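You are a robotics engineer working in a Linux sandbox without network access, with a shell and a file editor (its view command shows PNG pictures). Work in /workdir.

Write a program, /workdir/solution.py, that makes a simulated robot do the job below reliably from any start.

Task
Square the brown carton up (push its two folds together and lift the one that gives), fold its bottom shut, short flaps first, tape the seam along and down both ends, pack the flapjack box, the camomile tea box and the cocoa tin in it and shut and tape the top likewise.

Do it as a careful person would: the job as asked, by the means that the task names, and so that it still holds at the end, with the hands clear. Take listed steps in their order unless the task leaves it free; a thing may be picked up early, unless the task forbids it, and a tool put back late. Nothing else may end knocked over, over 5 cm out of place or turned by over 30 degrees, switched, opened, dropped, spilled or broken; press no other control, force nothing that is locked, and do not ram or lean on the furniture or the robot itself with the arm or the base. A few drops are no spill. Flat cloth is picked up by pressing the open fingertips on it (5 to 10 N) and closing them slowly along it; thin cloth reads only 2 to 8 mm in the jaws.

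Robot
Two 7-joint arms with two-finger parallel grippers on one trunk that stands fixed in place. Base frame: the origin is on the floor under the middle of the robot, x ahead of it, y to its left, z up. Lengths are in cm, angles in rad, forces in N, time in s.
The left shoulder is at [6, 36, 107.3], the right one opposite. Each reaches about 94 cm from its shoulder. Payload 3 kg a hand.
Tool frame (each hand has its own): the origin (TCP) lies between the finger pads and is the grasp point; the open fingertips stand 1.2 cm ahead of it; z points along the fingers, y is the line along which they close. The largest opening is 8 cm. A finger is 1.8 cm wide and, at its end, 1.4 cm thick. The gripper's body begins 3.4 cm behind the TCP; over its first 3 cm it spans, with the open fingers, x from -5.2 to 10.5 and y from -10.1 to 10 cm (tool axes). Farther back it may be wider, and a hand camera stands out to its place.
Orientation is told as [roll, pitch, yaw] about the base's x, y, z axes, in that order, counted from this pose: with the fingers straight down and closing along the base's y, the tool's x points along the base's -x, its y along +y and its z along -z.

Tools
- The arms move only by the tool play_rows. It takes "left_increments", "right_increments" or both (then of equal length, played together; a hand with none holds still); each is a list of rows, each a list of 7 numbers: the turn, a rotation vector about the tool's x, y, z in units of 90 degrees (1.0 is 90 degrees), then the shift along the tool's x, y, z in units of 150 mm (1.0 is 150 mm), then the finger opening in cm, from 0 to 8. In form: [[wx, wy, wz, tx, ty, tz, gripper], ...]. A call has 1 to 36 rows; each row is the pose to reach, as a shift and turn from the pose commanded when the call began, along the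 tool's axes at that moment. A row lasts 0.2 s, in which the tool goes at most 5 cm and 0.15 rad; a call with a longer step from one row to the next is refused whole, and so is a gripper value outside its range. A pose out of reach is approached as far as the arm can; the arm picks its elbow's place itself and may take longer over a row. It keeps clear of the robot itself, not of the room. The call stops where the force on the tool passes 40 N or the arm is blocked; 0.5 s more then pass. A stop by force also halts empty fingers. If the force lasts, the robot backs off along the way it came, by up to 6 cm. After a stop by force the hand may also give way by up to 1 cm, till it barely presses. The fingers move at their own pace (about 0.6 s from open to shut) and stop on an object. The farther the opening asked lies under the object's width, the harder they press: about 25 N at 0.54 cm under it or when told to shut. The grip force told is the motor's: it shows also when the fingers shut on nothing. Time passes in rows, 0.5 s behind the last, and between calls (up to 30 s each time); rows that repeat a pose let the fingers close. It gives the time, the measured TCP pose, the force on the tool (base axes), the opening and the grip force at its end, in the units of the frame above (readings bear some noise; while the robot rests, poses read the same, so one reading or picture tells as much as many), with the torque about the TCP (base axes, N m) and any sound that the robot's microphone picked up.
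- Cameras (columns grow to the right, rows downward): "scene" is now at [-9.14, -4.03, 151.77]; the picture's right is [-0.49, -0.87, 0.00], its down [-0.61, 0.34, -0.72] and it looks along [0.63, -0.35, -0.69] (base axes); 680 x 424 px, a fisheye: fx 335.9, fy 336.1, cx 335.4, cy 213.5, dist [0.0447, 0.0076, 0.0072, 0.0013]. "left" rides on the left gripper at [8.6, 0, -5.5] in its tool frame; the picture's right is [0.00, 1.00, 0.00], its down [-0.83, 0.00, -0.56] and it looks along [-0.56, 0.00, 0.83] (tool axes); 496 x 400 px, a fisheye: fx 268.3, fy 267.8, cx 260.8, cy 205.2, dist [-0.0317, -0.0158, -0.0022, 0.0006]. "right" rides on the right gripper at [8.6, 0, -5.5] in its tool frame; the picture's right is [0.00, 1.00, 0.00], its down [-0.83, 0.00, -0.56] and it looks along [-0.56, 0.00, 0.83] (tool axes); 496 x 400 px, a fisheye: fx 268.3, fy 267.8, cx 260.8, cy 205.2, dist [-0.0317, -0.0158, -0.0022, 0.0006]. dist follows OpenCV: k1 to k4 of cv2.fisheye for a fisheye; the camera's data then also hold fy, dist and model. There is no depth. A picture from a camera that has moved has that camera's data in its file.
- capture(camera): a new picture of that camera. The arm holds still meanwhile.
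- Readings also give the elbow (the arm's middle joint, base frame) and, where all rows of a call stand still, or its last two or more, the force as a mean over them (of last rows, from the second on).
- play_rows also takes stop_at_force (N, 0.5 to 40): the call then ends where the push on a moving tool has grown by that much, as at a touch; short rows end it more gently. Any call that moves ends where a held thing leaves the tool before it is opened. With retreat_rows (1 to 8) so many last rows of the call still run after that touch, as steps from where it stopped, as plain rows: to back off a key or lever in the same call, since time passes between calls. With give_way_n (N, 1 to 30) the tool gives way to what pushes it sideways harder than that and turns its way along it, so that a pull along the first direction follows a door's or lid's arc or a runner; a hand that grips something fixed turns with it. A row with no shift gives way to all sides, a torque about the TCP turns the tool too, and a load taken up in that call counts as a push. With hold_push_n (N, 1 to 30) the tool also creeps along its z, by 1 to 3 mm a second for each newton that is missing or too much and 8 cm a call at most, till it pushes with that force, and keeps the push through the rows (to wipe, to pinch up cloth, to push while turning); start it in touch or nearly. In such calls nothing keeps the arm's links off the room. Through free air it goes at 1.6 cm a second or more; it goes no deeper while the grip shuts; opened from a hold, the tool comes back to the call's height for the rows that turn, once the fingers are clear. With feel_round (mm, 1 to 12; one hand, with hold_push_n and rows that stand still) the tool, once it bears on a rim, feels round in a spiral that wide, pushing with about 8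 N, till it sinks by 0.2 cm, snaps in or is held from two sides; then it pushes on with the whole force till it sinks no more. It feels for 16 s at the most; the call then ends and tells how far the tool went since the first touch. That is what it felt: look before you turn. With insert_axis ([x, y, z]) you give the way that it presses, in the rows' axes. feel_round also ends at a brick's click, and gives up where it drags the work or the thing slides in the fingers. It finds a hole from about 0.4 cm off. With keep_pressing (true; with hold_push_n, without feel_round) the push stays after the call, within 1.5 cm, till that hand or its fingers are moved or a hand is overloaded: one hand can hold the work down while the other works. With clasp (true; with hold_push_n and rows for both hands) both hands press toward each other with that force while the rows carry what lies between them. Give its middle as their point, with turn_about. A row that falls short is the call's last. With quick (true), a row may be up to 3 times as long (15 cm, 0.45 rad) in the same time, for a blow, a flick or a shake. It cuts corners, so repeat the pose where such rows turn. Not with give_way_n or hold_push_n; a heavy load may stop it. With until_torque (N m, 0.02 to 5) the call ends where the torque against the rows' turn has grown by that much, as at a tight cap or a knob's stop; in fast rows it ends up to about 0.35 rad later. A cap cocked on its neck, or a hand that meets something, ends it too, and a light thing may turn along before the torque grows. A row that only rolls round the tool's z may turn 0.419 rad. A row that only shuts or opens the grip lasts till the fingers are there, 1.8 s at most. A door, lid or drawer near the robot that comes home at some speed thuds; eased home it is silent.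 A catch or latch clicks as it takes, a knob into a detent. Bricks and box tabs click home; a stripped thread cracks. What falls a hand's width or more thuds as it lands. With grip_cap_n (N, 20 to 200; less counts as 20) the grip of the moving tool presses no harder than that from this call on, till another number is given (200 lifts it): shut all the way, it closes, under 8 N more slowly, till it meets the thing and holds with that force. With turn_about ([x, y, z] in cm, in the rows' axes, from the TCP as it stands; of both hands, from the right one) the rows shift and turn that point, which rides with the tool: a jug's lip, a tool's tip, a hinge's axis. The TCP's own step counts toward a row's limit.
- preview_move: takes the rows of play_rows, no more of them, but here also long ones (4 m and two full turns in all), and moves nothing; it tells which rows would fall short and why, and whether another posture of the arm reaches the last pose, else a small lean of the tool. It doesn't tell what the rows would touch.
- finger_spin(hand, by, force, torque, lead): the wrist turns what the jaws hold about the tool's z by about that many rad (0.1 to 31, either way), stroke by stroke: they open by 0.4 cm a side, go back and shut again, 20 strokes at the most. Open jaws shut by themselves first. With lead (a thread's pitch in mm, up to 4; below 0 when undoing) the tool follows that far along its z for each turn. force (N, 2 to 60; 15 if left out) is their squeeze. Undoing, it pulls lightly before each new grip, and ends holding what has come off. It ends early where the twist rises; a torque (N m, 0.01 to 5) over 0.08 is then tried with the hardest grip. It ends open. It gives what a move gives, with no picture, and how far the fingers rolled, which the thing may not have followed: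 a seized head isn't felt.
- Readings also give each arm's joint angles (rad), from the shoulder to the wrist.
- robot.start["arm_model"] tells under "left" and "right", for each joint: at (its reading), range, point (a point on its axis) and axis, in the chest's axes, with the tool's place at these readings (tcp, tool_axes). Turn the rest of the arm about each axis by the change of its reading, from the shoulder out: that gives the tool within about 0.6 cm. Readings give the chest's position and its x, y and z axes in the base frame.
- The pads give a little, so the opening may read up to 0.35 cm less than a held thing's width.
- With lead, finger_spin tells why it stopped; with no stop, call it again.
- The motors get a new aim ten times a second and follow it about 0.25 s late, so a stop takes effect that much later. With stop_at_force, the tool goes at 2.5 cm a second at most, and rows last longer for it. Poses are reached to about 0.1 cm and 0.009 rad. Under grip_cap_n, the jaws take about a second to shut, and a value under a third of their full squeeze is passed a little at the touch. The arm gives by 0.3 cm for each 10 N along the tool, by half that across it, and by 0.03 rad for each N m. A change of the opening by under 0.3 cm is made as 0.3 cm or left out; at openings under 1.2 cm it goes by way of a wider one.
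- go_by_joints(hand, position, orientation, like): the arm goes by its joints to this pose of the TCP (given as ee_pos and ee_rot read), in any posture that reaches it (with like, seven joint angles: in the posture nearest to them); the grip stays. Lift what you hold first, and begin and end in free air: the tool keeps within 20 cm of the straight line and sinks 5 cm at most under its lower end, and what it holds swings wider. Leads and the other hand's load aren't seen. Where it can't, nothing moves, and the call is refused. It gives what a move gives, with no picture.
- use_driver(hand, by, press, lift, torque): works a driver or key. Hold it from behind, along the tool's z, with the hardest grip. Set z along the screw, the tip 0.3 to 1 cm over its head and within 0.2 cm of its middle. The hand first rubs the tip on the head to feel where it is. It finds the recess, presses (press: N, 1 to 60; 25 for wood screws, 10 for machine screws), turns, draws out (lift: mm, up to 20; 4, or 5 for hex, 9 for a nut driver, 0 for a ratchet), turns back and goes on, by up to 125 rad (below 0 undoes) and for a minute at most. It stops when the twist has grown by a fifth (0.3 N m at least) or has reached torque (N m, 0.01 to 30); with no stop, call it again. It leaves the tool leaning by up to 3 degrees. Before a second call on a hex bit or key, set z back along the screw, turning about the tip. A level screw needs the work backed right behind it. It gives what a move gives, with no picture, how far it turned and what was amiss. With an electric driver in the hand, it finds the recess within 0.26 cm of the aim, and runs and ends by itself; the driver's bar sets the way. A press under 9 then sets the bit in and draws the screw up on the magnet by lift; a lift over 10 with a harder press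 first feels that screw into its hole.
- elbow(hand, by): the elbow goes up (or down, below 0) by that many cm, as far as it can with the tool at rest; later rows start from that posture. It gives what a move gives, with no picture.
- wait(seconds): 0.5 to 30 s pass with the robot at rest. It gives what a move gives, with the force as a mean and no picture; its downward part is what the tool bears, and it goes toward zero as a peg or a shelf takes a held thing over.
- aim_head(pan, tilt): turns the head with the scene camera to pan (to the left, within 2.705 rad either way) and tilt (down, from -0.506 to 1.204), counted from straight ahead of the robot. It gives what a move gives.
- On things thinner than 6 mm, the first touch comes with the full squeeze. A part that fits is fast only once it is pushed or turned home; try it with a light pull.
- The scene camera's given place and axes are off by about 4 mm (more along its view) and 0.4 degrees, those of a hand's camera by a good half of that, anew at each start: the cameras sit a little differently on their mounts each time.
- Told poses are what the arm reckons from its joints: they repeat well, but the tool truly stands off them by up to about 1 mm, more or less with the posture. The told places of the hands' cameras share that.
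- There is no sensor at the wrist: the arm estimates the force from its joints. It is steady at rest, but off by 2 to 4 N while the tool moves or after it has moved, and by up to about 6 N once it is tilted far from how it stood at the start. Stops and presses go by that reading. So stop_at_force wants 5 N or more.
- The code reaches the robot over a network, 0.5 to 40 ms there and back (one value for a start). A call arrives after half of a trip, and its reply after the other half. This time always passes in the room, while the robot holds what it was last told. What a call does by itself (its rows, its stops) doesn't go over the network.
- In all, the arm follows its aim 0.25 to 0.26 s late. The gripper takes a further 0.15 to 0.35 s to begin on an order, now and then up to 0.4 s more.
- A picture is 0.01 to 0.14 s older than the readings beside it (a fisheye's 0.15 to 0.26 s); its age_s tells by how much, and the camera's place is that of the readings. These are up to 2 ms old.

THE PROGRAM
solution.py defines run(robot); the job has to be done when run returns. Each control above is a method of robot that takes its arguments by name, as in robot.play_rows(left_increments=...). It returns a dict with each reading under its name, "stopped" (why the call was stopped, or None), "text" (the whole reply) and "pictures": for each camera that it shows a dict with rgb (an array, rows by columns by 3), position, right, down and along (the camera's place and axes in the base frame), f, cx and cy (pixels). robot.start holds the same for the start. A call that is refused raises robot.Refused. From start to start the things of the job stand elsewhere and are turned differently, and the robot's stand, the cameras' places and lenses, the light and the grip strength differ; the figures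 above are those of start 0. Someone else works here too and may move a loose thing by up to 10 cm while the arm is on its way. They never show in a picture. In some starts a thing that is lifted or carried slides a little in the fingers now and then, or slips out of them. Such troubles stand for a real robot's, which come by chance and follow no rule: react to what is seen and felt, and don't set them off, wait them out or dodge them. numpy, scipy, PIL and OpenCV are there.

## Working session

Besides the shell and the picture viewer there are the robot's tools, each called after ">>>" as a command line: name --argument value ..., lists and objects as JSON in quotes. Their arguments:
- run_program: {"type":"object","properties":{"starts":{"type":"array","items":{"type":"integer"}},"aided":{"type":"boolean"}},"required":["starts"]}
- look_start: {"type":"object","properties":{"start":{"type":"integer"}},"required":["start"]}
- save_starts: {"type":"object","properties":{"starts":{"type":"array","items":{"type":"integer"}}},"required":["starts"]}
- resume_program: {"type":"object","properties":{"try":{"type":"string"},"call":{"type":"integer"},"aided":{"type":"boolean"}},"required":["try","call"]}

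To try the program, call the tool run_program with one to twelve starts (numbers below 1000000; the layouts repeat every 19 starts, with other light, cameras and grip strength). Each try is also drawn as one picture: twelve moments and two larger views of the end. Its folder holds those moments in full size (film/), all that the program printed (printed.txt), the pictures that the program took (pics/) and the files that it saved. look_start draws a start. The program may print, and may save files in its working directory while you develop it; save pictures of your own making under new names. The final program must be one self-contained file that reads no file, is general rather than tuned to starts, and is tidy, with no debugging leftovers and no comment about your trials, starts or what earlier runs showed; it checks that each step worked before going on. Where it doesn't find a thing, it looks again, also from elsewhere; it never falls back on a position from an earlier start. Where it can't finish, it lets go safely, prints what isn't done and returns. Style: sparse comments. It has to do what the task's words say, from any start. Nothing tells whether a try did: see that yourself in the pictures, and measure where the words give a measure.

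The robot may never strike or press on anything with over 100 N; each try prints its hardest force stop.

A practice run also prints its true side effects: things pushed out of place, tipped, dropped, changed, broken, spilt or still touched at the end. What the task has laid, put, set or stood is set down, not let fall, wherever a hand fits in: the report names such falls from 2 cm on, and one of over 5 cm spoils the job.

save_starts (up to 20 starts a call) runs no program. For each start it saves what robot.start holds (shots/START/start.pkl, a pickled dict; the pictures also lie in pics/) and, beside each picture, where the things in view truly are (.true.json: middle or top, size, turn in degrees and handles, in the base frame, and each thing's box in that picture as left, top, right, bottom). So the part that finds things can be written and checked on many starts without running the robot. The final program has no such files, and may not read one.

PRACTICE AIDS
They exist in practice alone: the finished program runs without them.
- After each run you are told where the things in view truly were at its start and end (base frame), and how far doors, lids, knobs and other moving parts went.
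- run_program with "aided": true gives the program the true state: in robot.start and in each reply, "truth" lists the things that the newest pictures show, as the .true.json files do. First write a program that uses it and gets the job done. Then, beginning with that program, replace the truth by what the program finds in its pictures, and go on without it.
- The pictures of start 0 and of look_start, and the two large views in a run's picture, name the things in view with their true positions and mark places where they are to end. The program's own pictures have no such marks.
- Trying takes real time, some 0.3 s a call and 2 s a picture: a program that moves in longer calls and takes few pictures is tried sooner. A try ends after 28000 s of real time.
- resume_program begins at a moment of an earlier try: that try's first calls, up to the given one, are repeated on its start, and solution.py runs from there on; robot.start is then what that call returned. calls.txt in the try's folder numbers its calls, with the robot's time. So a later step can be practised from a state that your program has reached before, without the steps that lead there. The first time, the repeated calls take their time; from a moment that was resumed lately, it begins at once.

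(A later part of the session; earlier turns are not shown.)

```bash
cd /workdir && sed -n 420,904p src/d_job.py && cat src/e_run.py
```

```text
        first = {h: np.clip(box.flaps[h] + 8, 10, 18) for h in HANDS}
        self.go(**{h: bending(h, first[h]) + Z * 3 for h in HANDS})
        self.arms.play({h: [bending(h, a) for a in np.linspace(first[h], angle, 7)] for h in HANDS}, step=0.8)
        self.arms.play({h: [bending(h, angle * k) for k in (0.82, 0.64, 0.45)] for h in HANDS}, step=1.0)
        return self.see_carton(box.stance)

    def fold_short_flaps(self, box):
        waiting = ['far', 'near']
        for _ in range(5):
            if max(box.long_flaps) > 4:
                box = self.bend_out(box, -28)
            self.fold_short_flap(box, waiting.pop(0))
            box = self.see_carton(box.stance)
            waiting = waiting or [side for side in ('far', 'near') if box.flaps[side] < 47]
            if not waiting:
                return box
        raise Trouble('a short flap does not stay folded')

    def seam_hold(self, box, press, gap=2.5):
        spot = at_height(box.place - box.along * 7.5, box.rim + BOARD - press)
        return tip_at(spot, down(box.yaw, -40), 0.9, gap)

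    def fold_long_flaps(self, box):
        """Folds both long flaps over the short ones by their edges; the left hand then holds the seam shut."""
        A, s, t = self.arms, box.along, box.across

        def right_at(angle, press, radius=FLAP):
            spot = box.flap_point('right', angle, radius) + s * 7 - Z * press
            return tip_at(spot, leaning(-t, 30), 0.9 * np.clip((angle - 65) / 10, 0, 1))

        def left_at(angle, press):
            return tip_at(box.flap_point('left', angle, FLAP, 0.25) - s * 7.5 - Z * press, down(box.yaw, -40), 0.9)

        def press_edge(hand, pose_at, last):
            first = box.flaps[hand]
            self.go(box.rim + 13, **{hand: pose_at(first, -1.2)})
            A.move(hand, pose_at(first, 0.4), step=0.4)
            A.move(hand, *[pose_at(a, edge_press(a)) for a in np.linspace(first, max(first, last), 8)], step=0.5)

        if box.flaps['right'] < 30:
            shorts = tip_at(at_height(box.place + t * 3.2, box.rim - 2.5), down(box.yaw - 90), gap=8.0)
            self.go(box.rim + 13, left=shorts + Z * 8)
            A.move('left', shorts + Z * 2.5, step=1)
            A.move('left', shorts, step=0.5)
            press_edge('right', right_at, 42)
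            A.move('left', shorts + Z * 4, step=0.7)
            A.travel(left=[shorts + Z * 13, shorts + Z * 15 + t * 9 - s * 4])
        else:
            press_edge('right', right_at, 42)
        A.move('right', *[right_at(max(a, box.flaps['right']), 0.3) for a in (54, 65)], step=0.6)
        press_edge('left', left_at, 55)
        A.move('right', right_at(77, 0.3, 6.4), right_at(90, 0.3, 5.4), step=0.6)
        A.move('left', left_at(70, 0.15), left_at(82, 0.1), self.seam_hold(box, 0.1, 0.0), step=0.6)
        A.move('left', self.seam_hold(box, 0.1))
        A.move('left', self.seam_hold(box, 1.15), step=0.3)
        require(A.force('left')[2] > 10, 'the long flaps are not held')
        A.move('right', A.aim['right'] + Z * 3, A.aim['right'] + Z * 12 - t * 12, step=2)

    # The tape gun

    def awkward(self, gun):
        """Whether the gun stands on edge, or its tail lies too near the carton or out of reach."""
        hold = self.tail_hold(gun, GUN_READY)[0]
        return (gun.on_edge or clearance(hold, self.carton.blocks()) < 1.5 or
                hold.p[0] > 86 or spare_reach('right', hold) < 0)

    def see_gun(self, pose):
        """Looks at the gun from above a pose, or failing that from afar."""
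        gun = None
        if pose:
            hover = pose.opened(8.0) + Z * 14
            self.go(100, right=ASIDE['right'].at(104))
            self.arms.repose('right', hover.at(100), GUN_JOINTS)
            self.arms.travel(right=[hover])
            gun = self.eyes.gun(self.view('right'))
        self.gun = gun or self.search('tape gun', self.eyes.gun, ['right'])
        return self.gun

    def poke(self, start, end):
        """Brings the right fingertips above a point, leaning so that they can go on to another; gives both poses."""
        blocks = self.carton.blocks()

        def ease(R):
            first, last = tip_at(start, R), tip_at(end, R)
            room = min(clearance(first, blocks + self.gun.blocks()) + 1, clearance(last, blocks),
                       spare_reach('right', first + Z * 4), spare_reach('right', last), 2)
            return room - abs(wrap(yaw_of(R) - 20)) / 200 - R[2, 2]

        R = max((rot(toward(side + 90), tilt) @ down(yaw) for side in (-175, -140, -105)
                 for tilt in (0, 15, 30, 42) for yaw in range(-75, 166, 15)), key=ease)
        first = tip_at(start, R)
        require(spare_reach('right', first) > -1, 'the tape gun is out of reach')
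        self.go(100, right=first + Z * 4 - R[:, 2] * 10)
        self.arms.travel(2, right=[first + Z * 4, first + Z * 1.5])
        return first, tip_at(end, R)

    def rake_gun(self):
        """Draws a flat gun toward open table with the fingertips on its plate or handle."""
        A, gun = self.arms, self.gun
        spot = gun.point(7.6, 1, 5.5) if gun.tilt else gun.point(-2, 0, 4.6)
        stroke = at_height(GUN_READY.point(0) + X * 4 - spot, 0)
        stroke = unit(stroke) * np.clip(np.linalg.norm(stroke), 6, 22)
        require(A.touch('right', self.poke(spot, spot + stroke)[0] - Z * 1.8), 'the fingers missed the tape gun')
        press = A.aim['right'] - Z * 0.4
        self.gun = replace(gun, place=gun.place + stroke)
        A.move('right', press, press + stroke, step=1.2)
        A.travel(right=[A.aim['right'] + Z * 10])

    def topple_gun(self):
        """Tips a gun that stands on edge toward open table."""
        gun = self.gun
        top = gun.point(7.6, 0, 10.9)
        way = min((toward(gun.yaw + k) for k in (90, -90)), key=lambda w: apart(top + w, GUN_READY.point(0, 4)))
        first, last = self.poke(top - way * 5.5 - Z * 2.8, top + way * 4)
        self.arms.move('right', first, last, step=0.8)
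        self.gun = Gun(gun.place + way * 9, gun.yaw)
        self.arms.travel(right=[last + Z * 10])

    def tail_hold(self, gun, goal):
        turn = np.clip(wrap(goal.yaw - gun.yaw), -135, 135)
        yaws = [wrap(gun.yaw + k, MIDDLE_YAW['right']) for k in (0, 180)]
        yaw = min(yaws, key=lambda y: max(abs(y - 45), abs(y + turn - 45), 150))
        return Pose(gun.point(-6, 0, GUN_HEIGHT), down(yaw, -10 if yaw == yaws[0] else 10), 6.0), turn

    def drag_gun(self, goal):
        A, gun = self.arms, self.gun
        hold, turn = self.tail_hold(gun, goal)
        self.go(88, right=hold + Z * 5)
        A.approach('right', hold)
        A.grip('right', 2.25, 0.4)
        ways = []
        for share in np.linspace(0, 1, 9)[1:]:
            self.gun = replace(gun, place=gun.place + (goal.place - gun.place) * share, yaw=gun.yaw + turn * share)
            ways.append(Pose(self.gun.point(-6, 0, GUN_HEIGHT), rot(Z, turn * share) @ hold.R))
        A.move('right', *ways, step=2, turn=0.1)
        A.release('right', 6.0)
        A.travel(right=[ways[-1] + Z * 8])

    def flip_gun(self):
        """Lets the gun swing down from its tail, turns it about its length and lays it down again."""
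        A, gun = self.arms, self.gun

        def raised(angle, spin, lift=0.0):
            co, si = cs(angle)
            return Pose(gun.point(19.4 - 28.7 * co, 0, 28.7 * si + 2.6 * co + lift),
                        down(gun.yaw, -30) @ rot(Z, -spin))

        hold = raised(0, 0).opened(5.0)
        A.travel(right=[hold + Z * 5])
        A.approach('right', hold)
        A.grip('right', 2.25, 0.4, force=20)
        A.move('right', *[raised(a, 0) for a in range(10, 61, 10)], raised(60, 0, 4), step=2.5)
        A.move('right', *[raised(60, spin, 4) for spin in (60, 120, 180)])
        A.move('right', *[raised(a, 180) for a in range(60, -1, -10)], step=2)
        A.release('right', 5.0)
        self.gun = Gun(gun.place, gun.yaw)
        A.travel(right=[A.aim['right'] + Z * 10])

    def bring_gun(self, goal):
        for _ in range(14):
            gun = self.gun or self.see_gun(None)
            ready = gun.lies_at(GUN_READY)
            pose = gun_raised(gun, 0) if ready else self.tail_hold(gun, goal)[0]
            gun = self.see_gun(None if self.awkward(gun) else pose)
            self.gun_home = self.gun_home or gun
            target = GUN_READY if gun.tilt else goal
            if gun.on_edge:
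                self.topple_gun()
            elif self.awkward(gun):
                self.rake_gun()
            elif not gun.lies_at(target):
                self.drag_gun(target)
            elif ready and gun.tilt:
                self.flip_gun()
            elif ready or target is self.gun_home:
                return gun
        raise Trouble('the tape gun does not come to its place')

    def take_gun(self):
        A, gun = self.arms, self.bring_gun(GUN_READY)
        hold = gun_raised(gun, 0).opened(6.0)
        A.travel(right=[hold + Z * 4])
        A.approach('right', hold)
        A.grip('right', 2.25, 0.4)
        self.gun = None
        A.move('right', *[gun_raised(gun, a) for a in (5, 15, 25, 35, 45, 55)], step=2, turn=0.1)

    def roller(self):
        hand = self.arms.aim['right']
        return hand.p + hand.R @ rot(Y, -GUN_PITCH) @ ROLLER

    def lay_gun_down(self):
        """Takes the gun away over the carton, so that it stays above the table, and lays it down nose first."""
        A, box = self.arms, self.carton
        s, t = box.along, box.across
        ways = [gun_raised(GUN_READY, a) for a in (55, 45, 35, 25, 15, 5, 0)]
        if (self.roller() - box.place) @ t > -12:
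            tail = A.aim['right'].R @ rot(Y, -GUN_PITCH) @ X
            lean = np.clip(np.degrees(np.arctan2(-tail @ s, tail @ Z)), -50, 36)
            clear = self.roller() + s * np.clip((self.roller() - box.place) @ s, -2, 2)
            A.move('right', gun_pose(clear, t, lean), gun_pose(at_height(clear, box.rim + 3.5), t, lean / 4),
                   gun_pose(at_height(box.place + s * 4 - t * 15, box.rim + 3.5), t, 0), step=3)
        A.move('right', ways[0] + Z * 2, ways[0], step=3, turn=0.1)
        A.move('right', *ways[1:], step=2, turn=0.1)
        A.release('right', 6.0)
        self.gun = GUN_READY
        A.travel(right=[ways[-1] + Z * 12])

    def fetch_gun(self, stance):
        """Brings the gun to the far end while the left hand goes on holding the seam."""
        A, hold = self.arms, self.arms.aim['left']
        for _ in range(6):
            box = self.see_carton(stance, hands=['right'])
            require(box.taped or box.flaps['right'] > 62, 'the long flaps are not shut')
            try:
                self.take_gun()
                s, t = box.along, box.across
                end = at_height(box.place + s * 15, box.rim - 0.8)
                A.move('right', gun_pose(at_height(end - t * 22, TABLE + 9), t, 0), gun_pose(end - t * 10, t, -30),
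                       gun_pose(end, t, -30), step=3, turn=0.1)
                return box
            except Trouble as trouble:
                self.recover(trouble, ['right'])
                A.move('left', hold)
        raise Trouble('the tape gun cannot be held')

    def run_tape(self, box):
        """Rolls tape up the far end, along the seam and down the near end, and cuts it."""
        A, s, t = self.arms, box.along, box.across
        top = at_height(box.place, box.rim + 0.22)

        def pose(along, height, lean):
            return gun_pose(top + s * along + Z * height, t, lean)

        def roll(*ways, step=0.5, turn=0.06):
            A.move('right', *[pose(*w) for w in ways], step=step, turn=turn)

        def feel(axis, *way):
            """Finds a face with the roller; the arm's giving under a light press confirms the touch."""
            for force in (5, 6, 8):
                require(A.touch('right', pose(*way), force, 0.1), 'the roller missed the carton')
                found = (self.roller() - top) @ axis
                A.move('right', A.aim['right'] - axis * 0.35)
                if (A.measured('right').p - A.aim['right'].p) @ axis > 0.19:
                    break
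            return found - 0.35

        climb = FAR_END[box.stance]
        roll((14, *climb[0]), step=2, turn=0.12)
        A.sync('right')
        wall = feel(s, 10.8, *climb[0])
        for height, lean in climb:
            roll((wall, height, lean))
        roll(*[(wall - 0.85 + 0.95 * cs(a)[0], 1.05 * cs(a)[1], lean) for a, lean in ((30, -58), (60, -28), (90, 0))])
        roll((wall - 1.45, 2.0, 2))
        level = feel(Z, wall - 1.45, -0.6, 2)
        roll((wall - 1.45, level, 2), (3, level, 2))

        # The tape holds the flaps now, so the left hand makes way and holds the carton by its edge.
        edges = [tip_at(top + t * 6.3 - s * swing / 10, leaning(toward(box.yaw + 90 + swing), 48), 0.9, 4.0)
                 for swing in (0, 8, 16, 24)]
        edge = next((e for e in edges if spare_reach('left', e) > 5), edges[-1])
        A.move('left', A.aim['left'] + Z * 3, A.aim['left'] + Z * 6 - s * 3 + t * 6, step=1)
        A.travel(left=[edge + Z * 5 + t * 3 - s * 3, edge + Z * 0.6])
        A.move('left', edge - Z * 0.7, step=0.3)
        roll((-4, level, 2), step=0.8)
        roll((-10.5, level, 2), step=0.8)
        roll((-12.3, level + 0.15, 2))
        roll((-13.5, level + 0.15, 20), (-13.9, -0.3, 82), step=1, turn=0.12)
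        wall = -feel(-s, -10.8, -0.3, 82)
        roll((wall, -0.3, 82), (wall, -4.8, 82))
        for lean in (60, 45, 38, 32, 26):
            if not A.heard('snap'):
                roll((wall, -4.8, lean))
        roll((wall - 2, -4.8, 36), step=1, turn=0.12)
        A.both([edge + Z * 8 + t * 3 - s * 3], [pose(wall - 2, 3, 10)], step=2)

    def hold_shut(self, box):
        if max(box.long_flaps) < 25:
            box = self.bring_to_place(self.fold_short_flaps(self.bring_to_place(box)))
        if not box.shut:
            return self.fold_long_flaps(box)
        self.go(box.rim + 13, left=self.seam_hold(box, -4))
        self.arms.move('left', self.seam_hold(box, 1.15), step=0.3)

    def sealed(self, box):
        """Checks the tape, looking more squarely at the ends where in doubt."""
        for hand, swing in (('right', -20), ('left', 160)):
            if box.shut and self.eyes.untaped(self.views, box):
                side = toward(box.yaw + swing)
                self.go(**{hand: within_reach(hand, Pose(at_height(box.place + side * 18, box.rim + 12),
                                                         leaning(side, 0), 8.0))})
                self.views.append(self.view(hand))
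        return box.shut and not self.eyes.untaped(self.views, box)

    def seal(self, stance):
        for _ in range(4):
            if not self.gun:
                self.bring_gun(GUN_READY)
            box = self.see_carton(stance)
            if self.sealed(box):
                return
            self.hold_shut(box)
            self.run_tape(self.fetch_gun(stance))
            self.lay_gun_down()
        raise Trouble('the tape does not hold')

    # Turning over and packing

    def turn_over(self):
        """Clasps the carton between the hands and rolls it end over end."""
        A, box = self.arms, self.see_carton(BOTTOM_UP, UPRIGHT)
        if box.stance == UPRIGHT:
            return

        def clasp(angle, stand_off, lift=0.0):
            co, si = cs(angle)
            share = angle / 180
            t = toward(box.yaw + (SEAM_YAW - box.yaw) * share + 90)
            height = max(11.5 * co, -7.35 * co) + 11.35 * si + lift
            middle = box.place + (self.work - box.place) * share + Z * height
            pivot = leaning(rot(Z, 12 * (1 - share) * (box.yaw < SEAM_YAW - 4)) @ t, 60)
            return (tip_at(middle + t * (7.85 + stand_off), pivot, -0.9),
                    tip_at(middle - t * (7.85 + stand_off), frame(t, -Z) @ rot(Z, angle), gap=8.0))

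        def play(*states, **options):
            pairs = [clasp(*state) for state in states]
            A.both([p[0] for p in pairs], [p[1] for p in pairs], **options)

        left, right = clasp(0, 2.5)
        self.go(right=ASIDE['right'])
        A.repose('right', right - box.across * 10 + Z * 14, FLIP_JOINTS)
        A.travel(left=[left + Z * 12, left], right=[right + Z * 2 - box.across * 2, right], step=3)
        play((0, 0.5), (0, -0.35), step=0.5)
        require(A.force('left') @ box.across > 3 and A.force('right') @ box.across < -3, 'the carton is not clasped')
        self.carton = Carton(UPRIGHT, self.work, SEAM_YAW)
        play(*[(angle, -0.35, 0.8) for angle in range(0, 181, 5)])
        play((180, -0.35), step=0.4)
        play((180, 3), step=1)
        left, right = clasp(180, 6)
        A.travel(left=[left + Z * 22], right=[right + Z * 22 - self.carton.across * 6])
        A.repose('right', self.look_pose('right', self.work), LOOK_JOINTS['right'])

    def spread_flaps(self):
        """Bends the long top flaps out of the way."""
        box = self.see_carton(UPRIGHT)
        if min(box.long_flaps) > -25:
            box = self.bring_to_place(box)
        box = self.bend_out(box, -110)
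        require(max(box.long_flaps) < -40, 'the top flaps are not spread')

    def raise_flaps(self):
        """Pushes the spread flaps nearly upright again, from both sides at once."""
        pushes = dict.fromkeys(HANDS, 8)
        for _ in range(5):
            box = self.see_carton(UPRIGHT)
            if min(box.long_flaps) > -18:
                return

            def pushing(side, angle):
                spot = box.flap_point(side, angle, FLAP) - Z * 1.2 if angle < 0 else box.flap_point(side, angle, 6.3)
                return tip_at(spot, leaning(box.outward(side), max(angle, 0)), -0.9)

            pushes = {h: pushes[h] + 7 * (box.flaps[h] <= -18) for h in HANDS}
            self.go(box.rim + 13, **{h: pushing(h, box.flaps[h]) + box.outward(h) * 2 for h in HANDS})
            strokes = {h: [pushing(h, a) for a in np.linspace(box.flaps[h], pushes[h], 10)] for h in HANDS}
            self.arms.play(strokes, step=0.8)
            self.arms.play({h: [pushing(h, -25) + box.outward(h) * 2] for h in HANDS}, step=1.5)
        raise Trouble('the top flaps do not come up')

    def put_in(self, name):
        A, box = self.arms, self.see_carton(UPRIGHT)
        s, t = box.along, box.across
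        self.go(right=ASIDE['right'])
        pitch, offset, aside = PACKING[name]
        hold = self.take(name, [(pitch, offset)], PACKING_DEPTH, 99)
        if not hold:
            self.park(name, 99)
            hold = self.take(name, [(pitch, offset)], PACKING_DEPTH, 99)
        require(hold, f'the {name} cannot be taken')
        width, height = self.items[name].size[1], self.items[name].size[2] - PACKING_DEPTH
        R, middle = down(box.yaw - 90, pitch), box.place + t * aside
        under = [i.place[2] + i.size[2] for i in self.inside.values() if i.distance(middle) < 2.6]
        goal = Pose(at_height(middle + s * 0.2, max(under + [TABLE + 0.5]) + height), R, 0.0)
        ways = [hold.opened(0.0) + Z * 2, (goal + t * 24).at(90), (goal + t * 20).at(97), goal.at(97)]
        A.play({'left': A.unwound('left', ways)})
        A.sync('left')

        # The hand is nearly as long as the carton, so it has to lean to reach an end.
        def leant(angle, lift=0.0):
            co, si = cs(angle)
            spot = middle - s * 6 * si + Z * (0.9 + height * co + width / 2 * si + lift)
            return Pose(spot, rot(t, angle) @ R)

        if name == TIN or name == TEA and under:
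            A.move('left', goal.at(91), leant(0, 1.5 + 5.6 * bool(under)), step=1.5)
            A.move('left', *[leant(a, 0.8 + (35 - a) / 4 * bool(under)) for a in (12, 24, 35)], leant(35),
                   step=0.6, turn=0.08)
            A.release('left')
            A.move('left', leant(35, 3), leant(18, 3.5), leant(0, 4), step=1, turn=0.1)
        else:
            A.move('left', goal.at(91), goal + Z * 1.5, step=1.5)
            self.set_down(goal, width + 1.2)
        A.move('left', A.aim['left'].at(101), step=2)

    def look_inside(self, name):
        box = self.carton
        self.go(102, left=Pose(at_height(box.place + box.across * 1.3, 102), down(box.yaw - 90, 10), 8.0))
        return self.eyes.packed(self.view('left'), name, box)

    def pack(self):
        for name in PACKING:
            for _ in range(6):
                if name in self.inside:
                    break
                try:
                    self.put_in(name)
                except Trouble as trouble:
                    self.recover(trouble)
                packed = self.look_inside(name)
                if packed:
                    self.inside[name] = packed
                    del self.items[name]
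                else:
                    self.find_item(name)
            require(name in self.inside, f'the {name} is not in the carton')

    def put_gun_back(self):
        self.go(left=ASIDE['left'])
        self.bring_gun(self.gun_home)
        self.go(**ASIDE)

    def recover(self, trouble, hands=HANDS):
        """Puts down what is held, opens the hands and backs them off."""
        print('Trouble:', trouble)
        A = self.arms
        A.sync(*hands)

        def unload():
            if 'right' in hands and A.held['right'] and not self.gun:
                self.lay_gun_down()

        def lower():
            for h in hands:
                if A.held[h]:
                    A.touch(h, A.aim[h].at(TABLE + 1.5), 6, 0.3)

        def let_go():
            A.held.update(dict.fromkeys(hands, 0.0))
            A.play({h: [A.aim[h].opened(min(8.0, A.width(h) + 1.5))] for h in hands})

        def back_off():
            A.play({h: [A.aim[h] - A.aim[h].R[:, 2] * 2 + Z * 3] for h in hands if A.aim[h].p[2] < 104}, step=1.5)
            A.play({h: [within_reach(h, A.aim[h].at(max(A.aim[h].p[2], 90)))] for h in hands}, step=2)

        def straighten():
            for h in hands:
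                if A.aim[h].R[2, 2] > -0.6:
                    A.travel(**{h: [A.aim[h].at(max(A.aim[h].p[2], 106))]})
                    A.repose(h, ASIDE[h], REST_JOINTS)

        for action in (unload, lower, let_go, back_off, straighten):
            with suppress(Trouble, self.robot.Refused):
                action()

    def attempt(self, step):
        for _ in range(4):
            try:
                step()
                return True
            except Exception as trouble:
                self.recover(trouble)
        return False

    def steps(self):
        return [('look round', self.survey), ('clear the table', self.clear_table),
                ('square the carton up', self.square_up),
                ('shut and tape the bottom', lambda: self.seal(BOTTOM_UP)),
                ('turn the carton over', self.turn_over), ('open its top', self.spread_flaps),
                ('pack the three things', self.pack), ('raise the top flaps', self.raise_flaps),
                ('shut and tape the top', lambda: self.seal(UPRIGHT)),
                ('put the tape gun back', self.put_gun_back)]



def run(robot):
    job = Job(robot)
    steps = job.steps()
    while steps and job.attempt(steps[0][1]):
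        steps.pop(0)
    if not steps:
        print('The carton is packed and taped.')
        return
    print('Not done:', '; '.join(name for name, _ in steps))
    if job.gun_home and len(steps) > 1:
        job.attempt(job.put_gun_back)
    job.attempt(lambda: job.go(**ASIDE))
```

```bash
cd /workdir && cat src/c_see.py
```

```text
FINE = ((0.35, 2, 3.0), (0.17, 1.1, 1.2), (0.12, 0.9, 0.3), (0.04, 0.25, 0.3))


def grid(*axes):
    return np.stack(np.meshgrid(*axes, indexing='ij'), -1).reshape(-1, len(axes))


def around(middle, reach, step):
    return middle + np.arange(-round(reach / step), round(reach / step) + 1) * step


def within(values, low, high, soft):
    """1 well inside a range and -1 well outside it."""
    return np.clip(np.minimum(values - low, high - values) / soft, -1, 1)


def best(fits):
    return max(fits, key=lambda fit: fit[0])


class View:
    """A fisheye picture, with its colours taken relative to the table's grey, and its edges."""

    def __init__(self, picture, arms):
        self.picture, self.position = picture, V(*picture['position'])
        self.axes = np.column_stack([picture[k] for k in ('right', 'down', 'along')])
        rgb = cv2.GaussianBlur(picture['rgb'].astype(np.float32), (0, 0), 0.7)
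        self.seen = self.uncovered(rgb, arms)
        logs = np.log(rgb + 8)
        table = grid(np.arange(54, 96), np.arange(-70, 31), [TABLE])
        greys = self.sample(logs, table)[0][self.sample(self.seen, table)[0] > 0.9]
        greys = greys[np.ptp(greys, axis=1) < 0.28]
        logs -= np.median(greys if len(greys) > 30 else logs[self.seen > 0], axis=0)
        self.light = logs[..., 1]
        self.red, self.blue = logs[..., 0] - self.light, logs[..., 2] - self.light
        dx, dy = (cv2.Sobel(np.log(rgb + 25), -1, *order, scale=1 / 8) for order in ((1, 0), (0, 1)))
        tensor = np.dstack([(dx * dx - dy * dy).sum(2), 2 * (dx * dy).sum(2), (dx * dx + dy * dy).sum(2)])
        self.edges = {}
        for blur, faint in ((0.3, 0.004), (1.2, 0.0015), (3.0, 0.0008)):
            smooth = cv2.GaussianBlur(tensor, (0, 0), blur)
            self.edges[blur] = np.dstack([smooth[..., :2] / (smooth[..., 2:] + faint), self.seen]) * self.seen[..., None]
        self.colours = {name: layer * self.seen for name, layer in self.classify(tensor[..., 2]).items()}

    def classify(self, slope):
        red, blue, light = self.red, self.blue, self.light
        grey = within(np.hypot(red, blue), -1, 0.13, 0.05)
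        busy = within(np.sqrt(cv2.GaussianBlur(slope, (0, 0), 1.5)), 0.05, 9, 0.02)
        bare = np.minimum.reduce([grey, -busy, within(light, -9, 0.3, 0.08)])
        board = np.minimum(within(red, 0.1, 0.65, 0.05), within(blue, -0.95, -0.16, 0.08))
        yellow = np.minimum(within(blue, -9, -0.3, 0.15), within(red / np.maximum(-blue, 0.1), 0.02, 0.36, 0.08))
        orange = np.minimum(within(red, 0.3, 0.6, 0.04), within(blue, -1.1, -0.42, 0.08))
        printed = np.clip(np.minimum(-bare, np.maximum(-board, yellow)), -1, 0.3)
        return {'board': board, 'clear': -board, 'bare': bare, 'lid': np.minimum(grey, np.maximum(busy, -0.3)),
                'orange': np.maximum(orange, np.minimum(within(red - blue, 0.2, 9, 0.05), 0)),
                'red': within(red, 0.58, 9, 0.1), 'steel': grey * 0.5,
                TIN: np.maximum(printed, within(np.minimum(red, blue), 0.04, 9, 0.04)),
                FLAPJACK: np.maximum(printed, within(red, -9, -0.13, 0.06)),
                TEA: np.maximum(printed, np.minimum(yellow, within(red, 0, 0.33, 0.05)))}

    def pixels(self, points):
        x, y, z = np.moveaxis((points - self.position) @ self.axes, -1, 0).astype(np.float32)
        radius, camera = np.hypot(x, y) + 1e-6, self.picture
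        angle = np.minimum(np.arctan2(radius, z), 1.5)
        scale = angle * np.polyval([*camera['dist'][::-1], 1], angle * angle) / radius
        return np.stack([camera['f'] * x * scale + camera['cx'],
                         camera['fy'] * y * scale + camera['cy']], -1).astype(np.float32)

    def sample(self, layer, points):
        pixels = self.pixels(points)
        if not pixels.size:
            return np.zeros(np.atleast_2d(pixels[..., 0]).shape + layer.shape[2:])
        return cv2.remap(layer, pixels.reshape(-1, *pixels.shape[-2:]), None, cv2.INTER_LINEAR)

    def uncovered(self, rgb, arms):
        """Marks the pixels that show neither the hands nor the lens's rim."""
        dark = (cv2.blur(rgb.max(2), (5, 5)) < 12).astype(np.uint8)
        _, parts = cv2.connectedComponents(dark)
        seen = (~np.isin(parts, [p for p in parts[::len(parts) - 1, ::parts.shape[1] - 1].flat if p])).astype(np.float32)
        for hand in HANDS:
            pose, half = arms.measured(hand), arms.width(hand) / 2
            boxes = [((-2, 2), (k, k + 4.1), (-9, -3.3)) for k in np.linspace(-10.2, 6.1, 5)]
            for side in (1, -1):
                boxes += [((-1, 1), (side * (half - 0.1), side * (half + 1.6)), (-0.8, 1.3)),
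                          ((-1.1, 1.1), (side * (half + 0.3), side * (half + 2.7)), (-3.4, -0.8))]
            if np.linalg.norm(pose.p - self.position) > 12:
                boxes += [((-5, 5), (-5, 5), (-28, -5)), ((3, 10.5), (-1.5, 1.5), (-12, -4.5))]
            for box in boxes:
                points = pose.p + grid(*(np.linspace(*span, 3) for span in box)) @ pose.R.T
                if ((points - self.position) @ self.axes[:, 2]).min() > 0:
                    cv2.fillConvexPoly(seen, cv2.convexHull(self.pixels(points).astype(np.int32)), 0)
        return cv2.erode(seen, np.ones((5, 5)))


class Shape:
    """Sample points on a thing's faces and edges, in its own frame."""

    def __init__(self, spacing):
        self.spacing, self.faces, self.spots, self.edges = spacing, [], {}, []

    def steps(self, side, spacing):
        count = max(1, round(np.linalg.norm(side) / spacing))
        return (np.arange(count) + 0.5) / count

    def edge(self, start, side):
        self.edges += [(start + side * k, unit(side)) for k in self.steps(side, self.spacing / 2)]

    def line(self, points):
        for p, q in zip(points, points[1:]):
            self.edge(p, q - p)

    def paint(self, colour, corner, u, v):
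        shares = grid(self.steps(u, self.spacing), self.steps(v, self.spacing))
        self.spots.setdefault(colour, []).extend(corner + shares @ np.array([u, v]))

    def face(self, colour, corner, u, v, edges='bt'):
        """A parallelogram with some of its bottom, top, left and right edges."""
        self.faces.append((corner, np.linalg.inv(np.array([u, v, unit(np.cross(u, v))]))))
        if colour:
            self.paint(colour, corner, u, v)
        for name in edges:
            self.edge(*{'b': (corner, u), 't': (corner + v, u), 'l': (corner, v), 'r': (corner + u, v)}[name])

    def walls(self, colour, outline, side, edges='btl'):
        for p, q in zip(outline, np.roll(outline, -1, 0)):
            self.face(colour, p, q - p, side, edges)

    def box(self, colour, corner, u, v, w):
        self.walls(colour, [corner, corner + u, corner + u + v, corner + v], w)
        self.face(colour, corner + w, u, v, '')

    def ring(self, middle, radius):
        return [middle + toward(a) * radius for a in range(0, 360, 20)]

    def drum(self, colour, lid, foot, radius, height):
        self.walls(colour, self.ring(foot, radius), Z * height, 'bt')
        for end in (foot, foot + Z * height):
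            for angle in (0, 45, 90, 135):
                u, v = toward(angle) * radius * 0.92, toward(angle + 90) * radius * 0.38
                self.face(None, end - u - v, 2 * u, 2 * v, '')
            self.paint(lid, end - V(0.6, 0.6, 0) * radius, X * 1.2 * radius, Y * 1.2 * radius)

    def apron(self, colour, outline):
        """The table round a footprint."""
        for p, q in zip(outline, np.roll(outline, -1, 0)):
            out = np.cross(unit(q - p), Z)
            self.paint(colour, p + out * 0.5, q - p, out * self.spacing)

    def finish(self, R=np.eye(3), shift=0.0):
        corners, inverses = map(np.array, zip(*self.faces))
        self.corners, self.inverses = corners @ R.T + shift, R @ inverses
        self.edges = np.array(self.edges) @ R.T
        self.edges[:, 0] += shift
        self.spots = {colour: np.array(points) @ R.T + shift for colour, points in self.spots.items()}
        return self

    def visible(self, points, eye):
        start = (points[None] - self.corners[:, None]) @ self.inverses
        rays = eye - points
        rays = (rays / np.linalg.norm(rays, axis=1, keepdims=True)) @ self.inverses
        travel = -start[..., 2] / np.where(np.abs(rays[..., 2]) < 1e-6, 1e-6, rays[..., 2])
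        hits = start[..., :2] + rays[..., :2] * travel[..., None]
        return ~((travel > 0.05) & (np.abs(hits - 0.5) < 0.5).all(-1)).any(0)

    def evidence(self, views, places, yaw, blur, from_above=False):
        """For each place, how well each edge sample and each face sample agrees with the pictures."""
        R, middle = rot(Z, yaw), places.mean(0)
        edges, colours = [np.zeros((len(places), 1))], [np.zeros((len(places), 1))]
        for view in views:
            eye = Z * 999 if from_above else (view.position - middle) @ R
            points, tangents = np.moveaxis(self.edges[self.visible(self.edges[:, 0], eye)] @ R.T, 1, 0)
            run = view.pixels(middle + points + tangents * 0.3) - view.pixels(middle + points)
            double = 2 * np.arctan2(run[:, 0], -run[:, 1])
            found = view.sample(view.edges[blur], places[:, None] + points)
            edges.append(found[..., 0] * np.cos(double) + found[..., 1] * np.sin(double) - 0.2 * found[..., 2])
            for colour, spots in self.spots.items():
                spots = spots[self.visible(spots, eye)]
                colours.append(view.sample(view.colours[colour], places[:, None] + spots @ R.T))
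        return np.hstack(edges), np.hstack(colours)

    def scores(self, views, places, yaw, blur, from_above=False):
        edges, colours = self.evidence(views, places, yaw, blur, from_above)
        return edges.mean(1) + colours.mean(1)

    def polish(self, views, place, yaw, rounds, turning=True):
        """Searches ever closer round a pose; a round is (step, turn, blur)."""
        for step, turn, blur in rounds:
            places = grid(around(place[0], 5 * step, step), around(place[1], 5 * step, step), [place[2]])
            yaws = around(yaw, 5 * turn, turn) if turning else [yaw]
            scores = np.array([self.scores(views, places, y, blur) for y in yaws])
            i, j = np.unravel_index(scores.argmax(), scores.shape)
            place, yaw = places[j], yaws[i]
        return scores.max(), place, yaw

    def locate(self, views, places, yaws, tries, rounds=FINE):
        """The best pose, as (score, place, yaw), that grows out of one of the likeliest places."""
        if not len(places):
            return -1, None, None
        scores = np.array([self.scores(views, places, y, 3.0, np.ptp(places, axis=0).max() > 25) for y in yaws])
        fits = []
        for _ in range(tries):
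            i, j = np.unravel_index(scores.argmax(), scores.shape)
            fits.append(self.polish(views, places[j], yaws[i], rounds, len(yaws) > 1))
            scores[:, np.linalg.norm(places - places[j], axis=1) < 3] = -9
        return best(fits)


def rectangle(corner, u, v):
    return [corner, corner + u, corner + u + v, corner + v]


def item_shape(name, size, ground):
    shape, (length, width, height) = Shape(1.0), size
    if size == TOPPLED_TIN:
        shape.drum(TIN, 'steel', -Z * width / 2, height / 2, width)
        return shape.finish(rot(X, 90), Z * height / 2)
    if name == TIN:
        shape.drum(TIN, 'lid', V(0, 0, 0), width / 2, height)
        outline = shape.ring(V(0, 0, 0), width / 2 + 0.7)
    else:
        outline = rectangle(V(-length / 2, -width / 2, 0), X * length, Y * width)
        shape.box(name, outline[0], X * length, Y * width, Z * height)
    shape.apron(ground, outline)
    return shape.finish()


def gun_shape(tilt, rise):
    shape, roll = Shape(1.0), V(7.6, 2.45, -2.4)
    shape.box('red', V(-11.1, -1.1, -1.5), X * 12.3, Y * 2.2, Z * 3.0)
    shape.face('red', V(-11.1, -1.1, -1.5), X * 12.3, Y * 2.2, '')
    shape.drum('orange', 'red', roll, 5.3, 4.8)
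    for end in (roll, roll + Z * 4.8):
        shape.spots['orange'] += shape.ring(end, 4.5)
        shape.line(shape.ring(end, 3.7))
    if tilt:
        plate = V((0.35, 3.7, -2.7), (10.9, 3.7, -2.7), (19.1, -3.5, -2.7), (11, -3, -2.7), (0.35, -1.8, -2.7))
        shape.face('steel', plate[0], plate[1] - plate[0], -Y * 6.2, '')
        shape.face('steel', plate[1], (plate[2] - plate[1]) * 0.6, -Y * 2.8, '')
        shape.line([*plate, plate[0]])
    R = rot(Y, -rise) @ rot(X, tilt)
    middle = V(7.6, 2.45 * cs(tilt)[0], {0: 2.9, 180: 2.8, 90: 5.9, -90: 5.3}[tilt])
    return shape.finish(R, middle - R @ V(7.6, 2.45, 0))


def carton_shape(carton):
    shape, (co, si) = Shape(2.0), cs(carton.skew)
    length = X * 2 * (HALF_LENGTH + BOARD)
    if carton.stance == LYING:
        corner, depth = V(-HALF_LENGTH - BOARD, -WALL / 2 - FLAP, 0), Y * (WALL + 2 * FLAP)
        side = V(15 * co, 0, 15 * si + 2 * BOARD)
        if carton.skew < 5:
            shape.face('board', corner + V(BOARD, 0, 0.8), X * 37, depth, 'btlr')
            shape.apron('clear', rectangle(corner, X * 37.7, depth))
        else:
            shape.walls('board', rectangle(corner, length, side), depth)
            shape.apron('clear', rectangle(corner, length, depth))
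        return shape.finish()
    side = V(15 * co * (1 if carton.stance == BOTTOM_UP else -1), 15 * si + 2 * BOARD, 0)
    outline, height = rectangle(-(length + side) / 2, length, side), Z * (carton.rim - TABLE)
    shape.walls('board', outline, height)
    shape.apron('clear', outline)
    for name, p, q in zip(('right', 'far', 'left', 'near'), outline, np.roll(outline, -1, 0)):
        if name in carton.flaps:
            (co, si), way = cs(carton.flaps[name]), unit(q - p)
            inward = np.cross(Z, way)
            hinge = p + height + way * BOARD + inward * BOARD * (1 - co) + Z * BOARD * (si - (name not in HANDS))
            shape.face('board', hinge, q - p - way * 2 * BOARD, (Z * co + inward * si) * FLAP, 'tlr')
    if carton.taped:
        shape.face(None, height + V(-HALF_LENGTH, -TAPE / 2, BOARD + 0.1), X * 2 * HALF_LENGTH, Y * TAPE)
    return shape.finish()


class Eyes:
    """Finds the things in pictures by fitting their known shapes to edges and colours."""

    def likely_places(self, view, colours, height):
        places = grid(np.arange(42, 104), np.arange(-80, 56), [TABLE])
        rays = places - view.position
        places = places[np.hypot(rays[:, 0], rays[:, 1]) < -1.6 * rays[:, 2]]
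        spread = cv2.dilate(np.maximum.reduce([view.colours[c] for c in colours]), np.ones((7, 7)))
        return places[view.sample(spread, places + Z * height)[0] > 0.6]

    def table_edges(self, views):
        """The x of the table's front edge and the y of its left one."""
        view = views[0]
        xs, ys = np.arange(42, 59, 0.2), np.arange(28, 60, 0.2)
        light = np.median(view.sample(view.light, grid(xs, np.arange(-10, 28), [TABLE]).reshape(len(xs), -1, 3)), 1)
        front = xs[2 + np.argmax(light[4:] - light[:-4])]
        light = np.median(view.sample(view.light, grid(np.arange(57, 85), ys, [TABLE]).reshape(-1, len(ys), 3)), 0)
        return front, ys[3 + np.argmax(light[:-4] - light[4:] > 0.15)]

    def fit_item(self, view, name, size, places, ground):
        upright_tin = size == SIZES[TIN]
        yaws, tries = ([0], 6) if upright_tin else (range(0, 180, 12), 3)
        score, place, yaw = item_shape(name, size, ground).locate([view], places, yaws, tries)
        if score < 0.45:
            return -1, None
        lid = place + grid(around(0, size[0] / 2, 0.3), around(0, size[1] / 2, 0.3), [size[2]]) @ rot(Z, yaw).T
        coloured = upright_tin or (view.sample(view.colours[name], lid) > 0.4).mean() > 0.06
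        if not coloured or view.sample(view.seen, lid).mean() < 0.6:
            return -1, None
        return score, Block(place, yaw, size, name)

    def best_item(self, view, name, places, ground):
        sizes = [SIZES[name]] + [TOPPLED_TIN] * (name == TIN)
        return best(self.fit_item(view, name, size, places, ground) for size in sizes)[1]

    def item(self, view, name):
        colours = (TIN, 'lid') if name == TIN else (name,)
        return self.best_item(view, name, self.likely_places(view, colours, 5), 'bare')

    def packed(self, view, name, carton):
        """The item's pose if it is in the carton; one that lies askew is given the carton's middle."""
        for floor in (5.3, 0.5) if name == FLAPJACK else (0.5,):
            places = carton.place + grid(around(0, 9, 1), around(0, 5, 1), [floor]) @ rot(Z, carton.yaw).T
            item = self.best_item(view, name, places, 'board')
            if item:
                return item
        inside = carton.place + grid(around(0, 10.5, 0.25), around(0, 7, 0.25), [7]) @ rot(Z, carton.yaw).T
        coloured = inside[view.sample(view.colours[name], inside)[0] > 0.7]
        if len(coloured) > (200 if name == TEA else 50):
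            return Block(at_height(np.median(coloured, 0), TABLE + 0.5), carton.yaw + 90, SIZES[name], name)
        return None

    def gun(self, view):
        fits = []
        for tilt, rise in GUN_STANCES:
            places = self.likely_places(view, ['red'], 18 if rise < 0 else 4.4)
            fits.append((*gun_shape(tilt, rise).locate([view], places, range(-180, 180, 10), 2), tilt, rise))
            if fits[-1][0] > 1.0:
                break
        score, place, yaw, tilt, rise = best(fits)
        distinct = score > 0.5 and sum(fit[0] > score - 0.3 for fit in fits) == 1
        return Gun(place, wrap(yaw), tilt, rise) if distinct or score > 0.7 else None

    def flat_carton(self, views):
        places = grid(np.arange(50, 92, 1.5), np.arange(-45, 15, 1.5), [TABLE])
        score, place, yaw = carton_shape(Carton(LYING, None, 0, 2)).locate(views, places, range(-160, -19, 6), 2)
        return Carton(LYING, place, yaw, 2) if score > 1.1 else None

    def carton(self, views, guess, stances, spread=1):
        places = grid(around(guess.place[0], 12 * spread, 1.5), around(guess.place[1], 12 * spread, 1.5), [TABLE])
        fits = []
        for stance in stances:
            starts = []
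            for skew in (2, 25, 45, 65, 87) if stance == LYING else (87,):
                shape = carton_shape(Carton(stance, None, 0, skew))
                score, place, yaw = shape.locate(views, places, around(guess.yaw, 42 * spread, 7), 1, FINE[:1])
                starts.append((score, Carton(stance, place, yaw, skew)))
            fits.append(self.refine(views, best(starts)[1]))
        score, box = best(fits)
        return box if score > 0.85 else None

    def refine(self, views, box):
        """Fits the flaps, the skew and the pose in turn."""
        for step, rounds in ((3, FINE[:2]), (1.5, FINE[1:])):
            if box.stance != LYING:
                for side in ('right', 'left', 'far', 'near'):
                    box = self.likeliest(views, [replace(box, flaps={**box.flaps, side: a}, taped=False)
                                                 for a in np.arange(-72, 94, step)])
                box = self.likeliest(views, [box, replace(box, flaps=dict.fromkeys(box.flaps, 90), taped=True)])
            box = self.likeliest(views, [replace(box, skew=a) for a in around(box.skew, 4 * step, step / 2) if a > 0])
            score, box.place, box.yaw = carton_shape(box).polish(views, box.place, box.yaw, rounds)
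        return score, box

    def untaped(self, views, carton):
        """How many cm of the seam and of its two ends show no tape."""
        s, t, top = carton.along, carton.across, at_height(carton.place, carton.rim + BOARD)
        spots = [(top + s * k, Z) for k in range(-10, 11)]
        spots += [(top + s * end * 11.35 - Z * k, s * end) for end in (1, -1) for k in (1.5, 2.5, 3.5)]

        def covered(view, spot, normal):
            row = spot + V(-5, -1, 1, 5)[:, None] * t
            tint = view.sample(view.red - view.blue, row)[0]
            in_sight = unit(view.position - spot) @ normal > 0.12 and view.sample(view.seen, row).min() > 0.5
            return in_sight and tint[1:3].min() - tint[::3].mean() > 0.08

        return sum(not any(covered(view, *spot) for view in views) for spot in spots)

    def likeliest(self, views, boxes):
        def support(box):
            edges, colours = carton_shape(box).evidence(views, box.place[None], box.yaw, 1.2)
            return edges.sum() + np.minimum(colours, 0).sum()

        return max(boxes, key=support)
```

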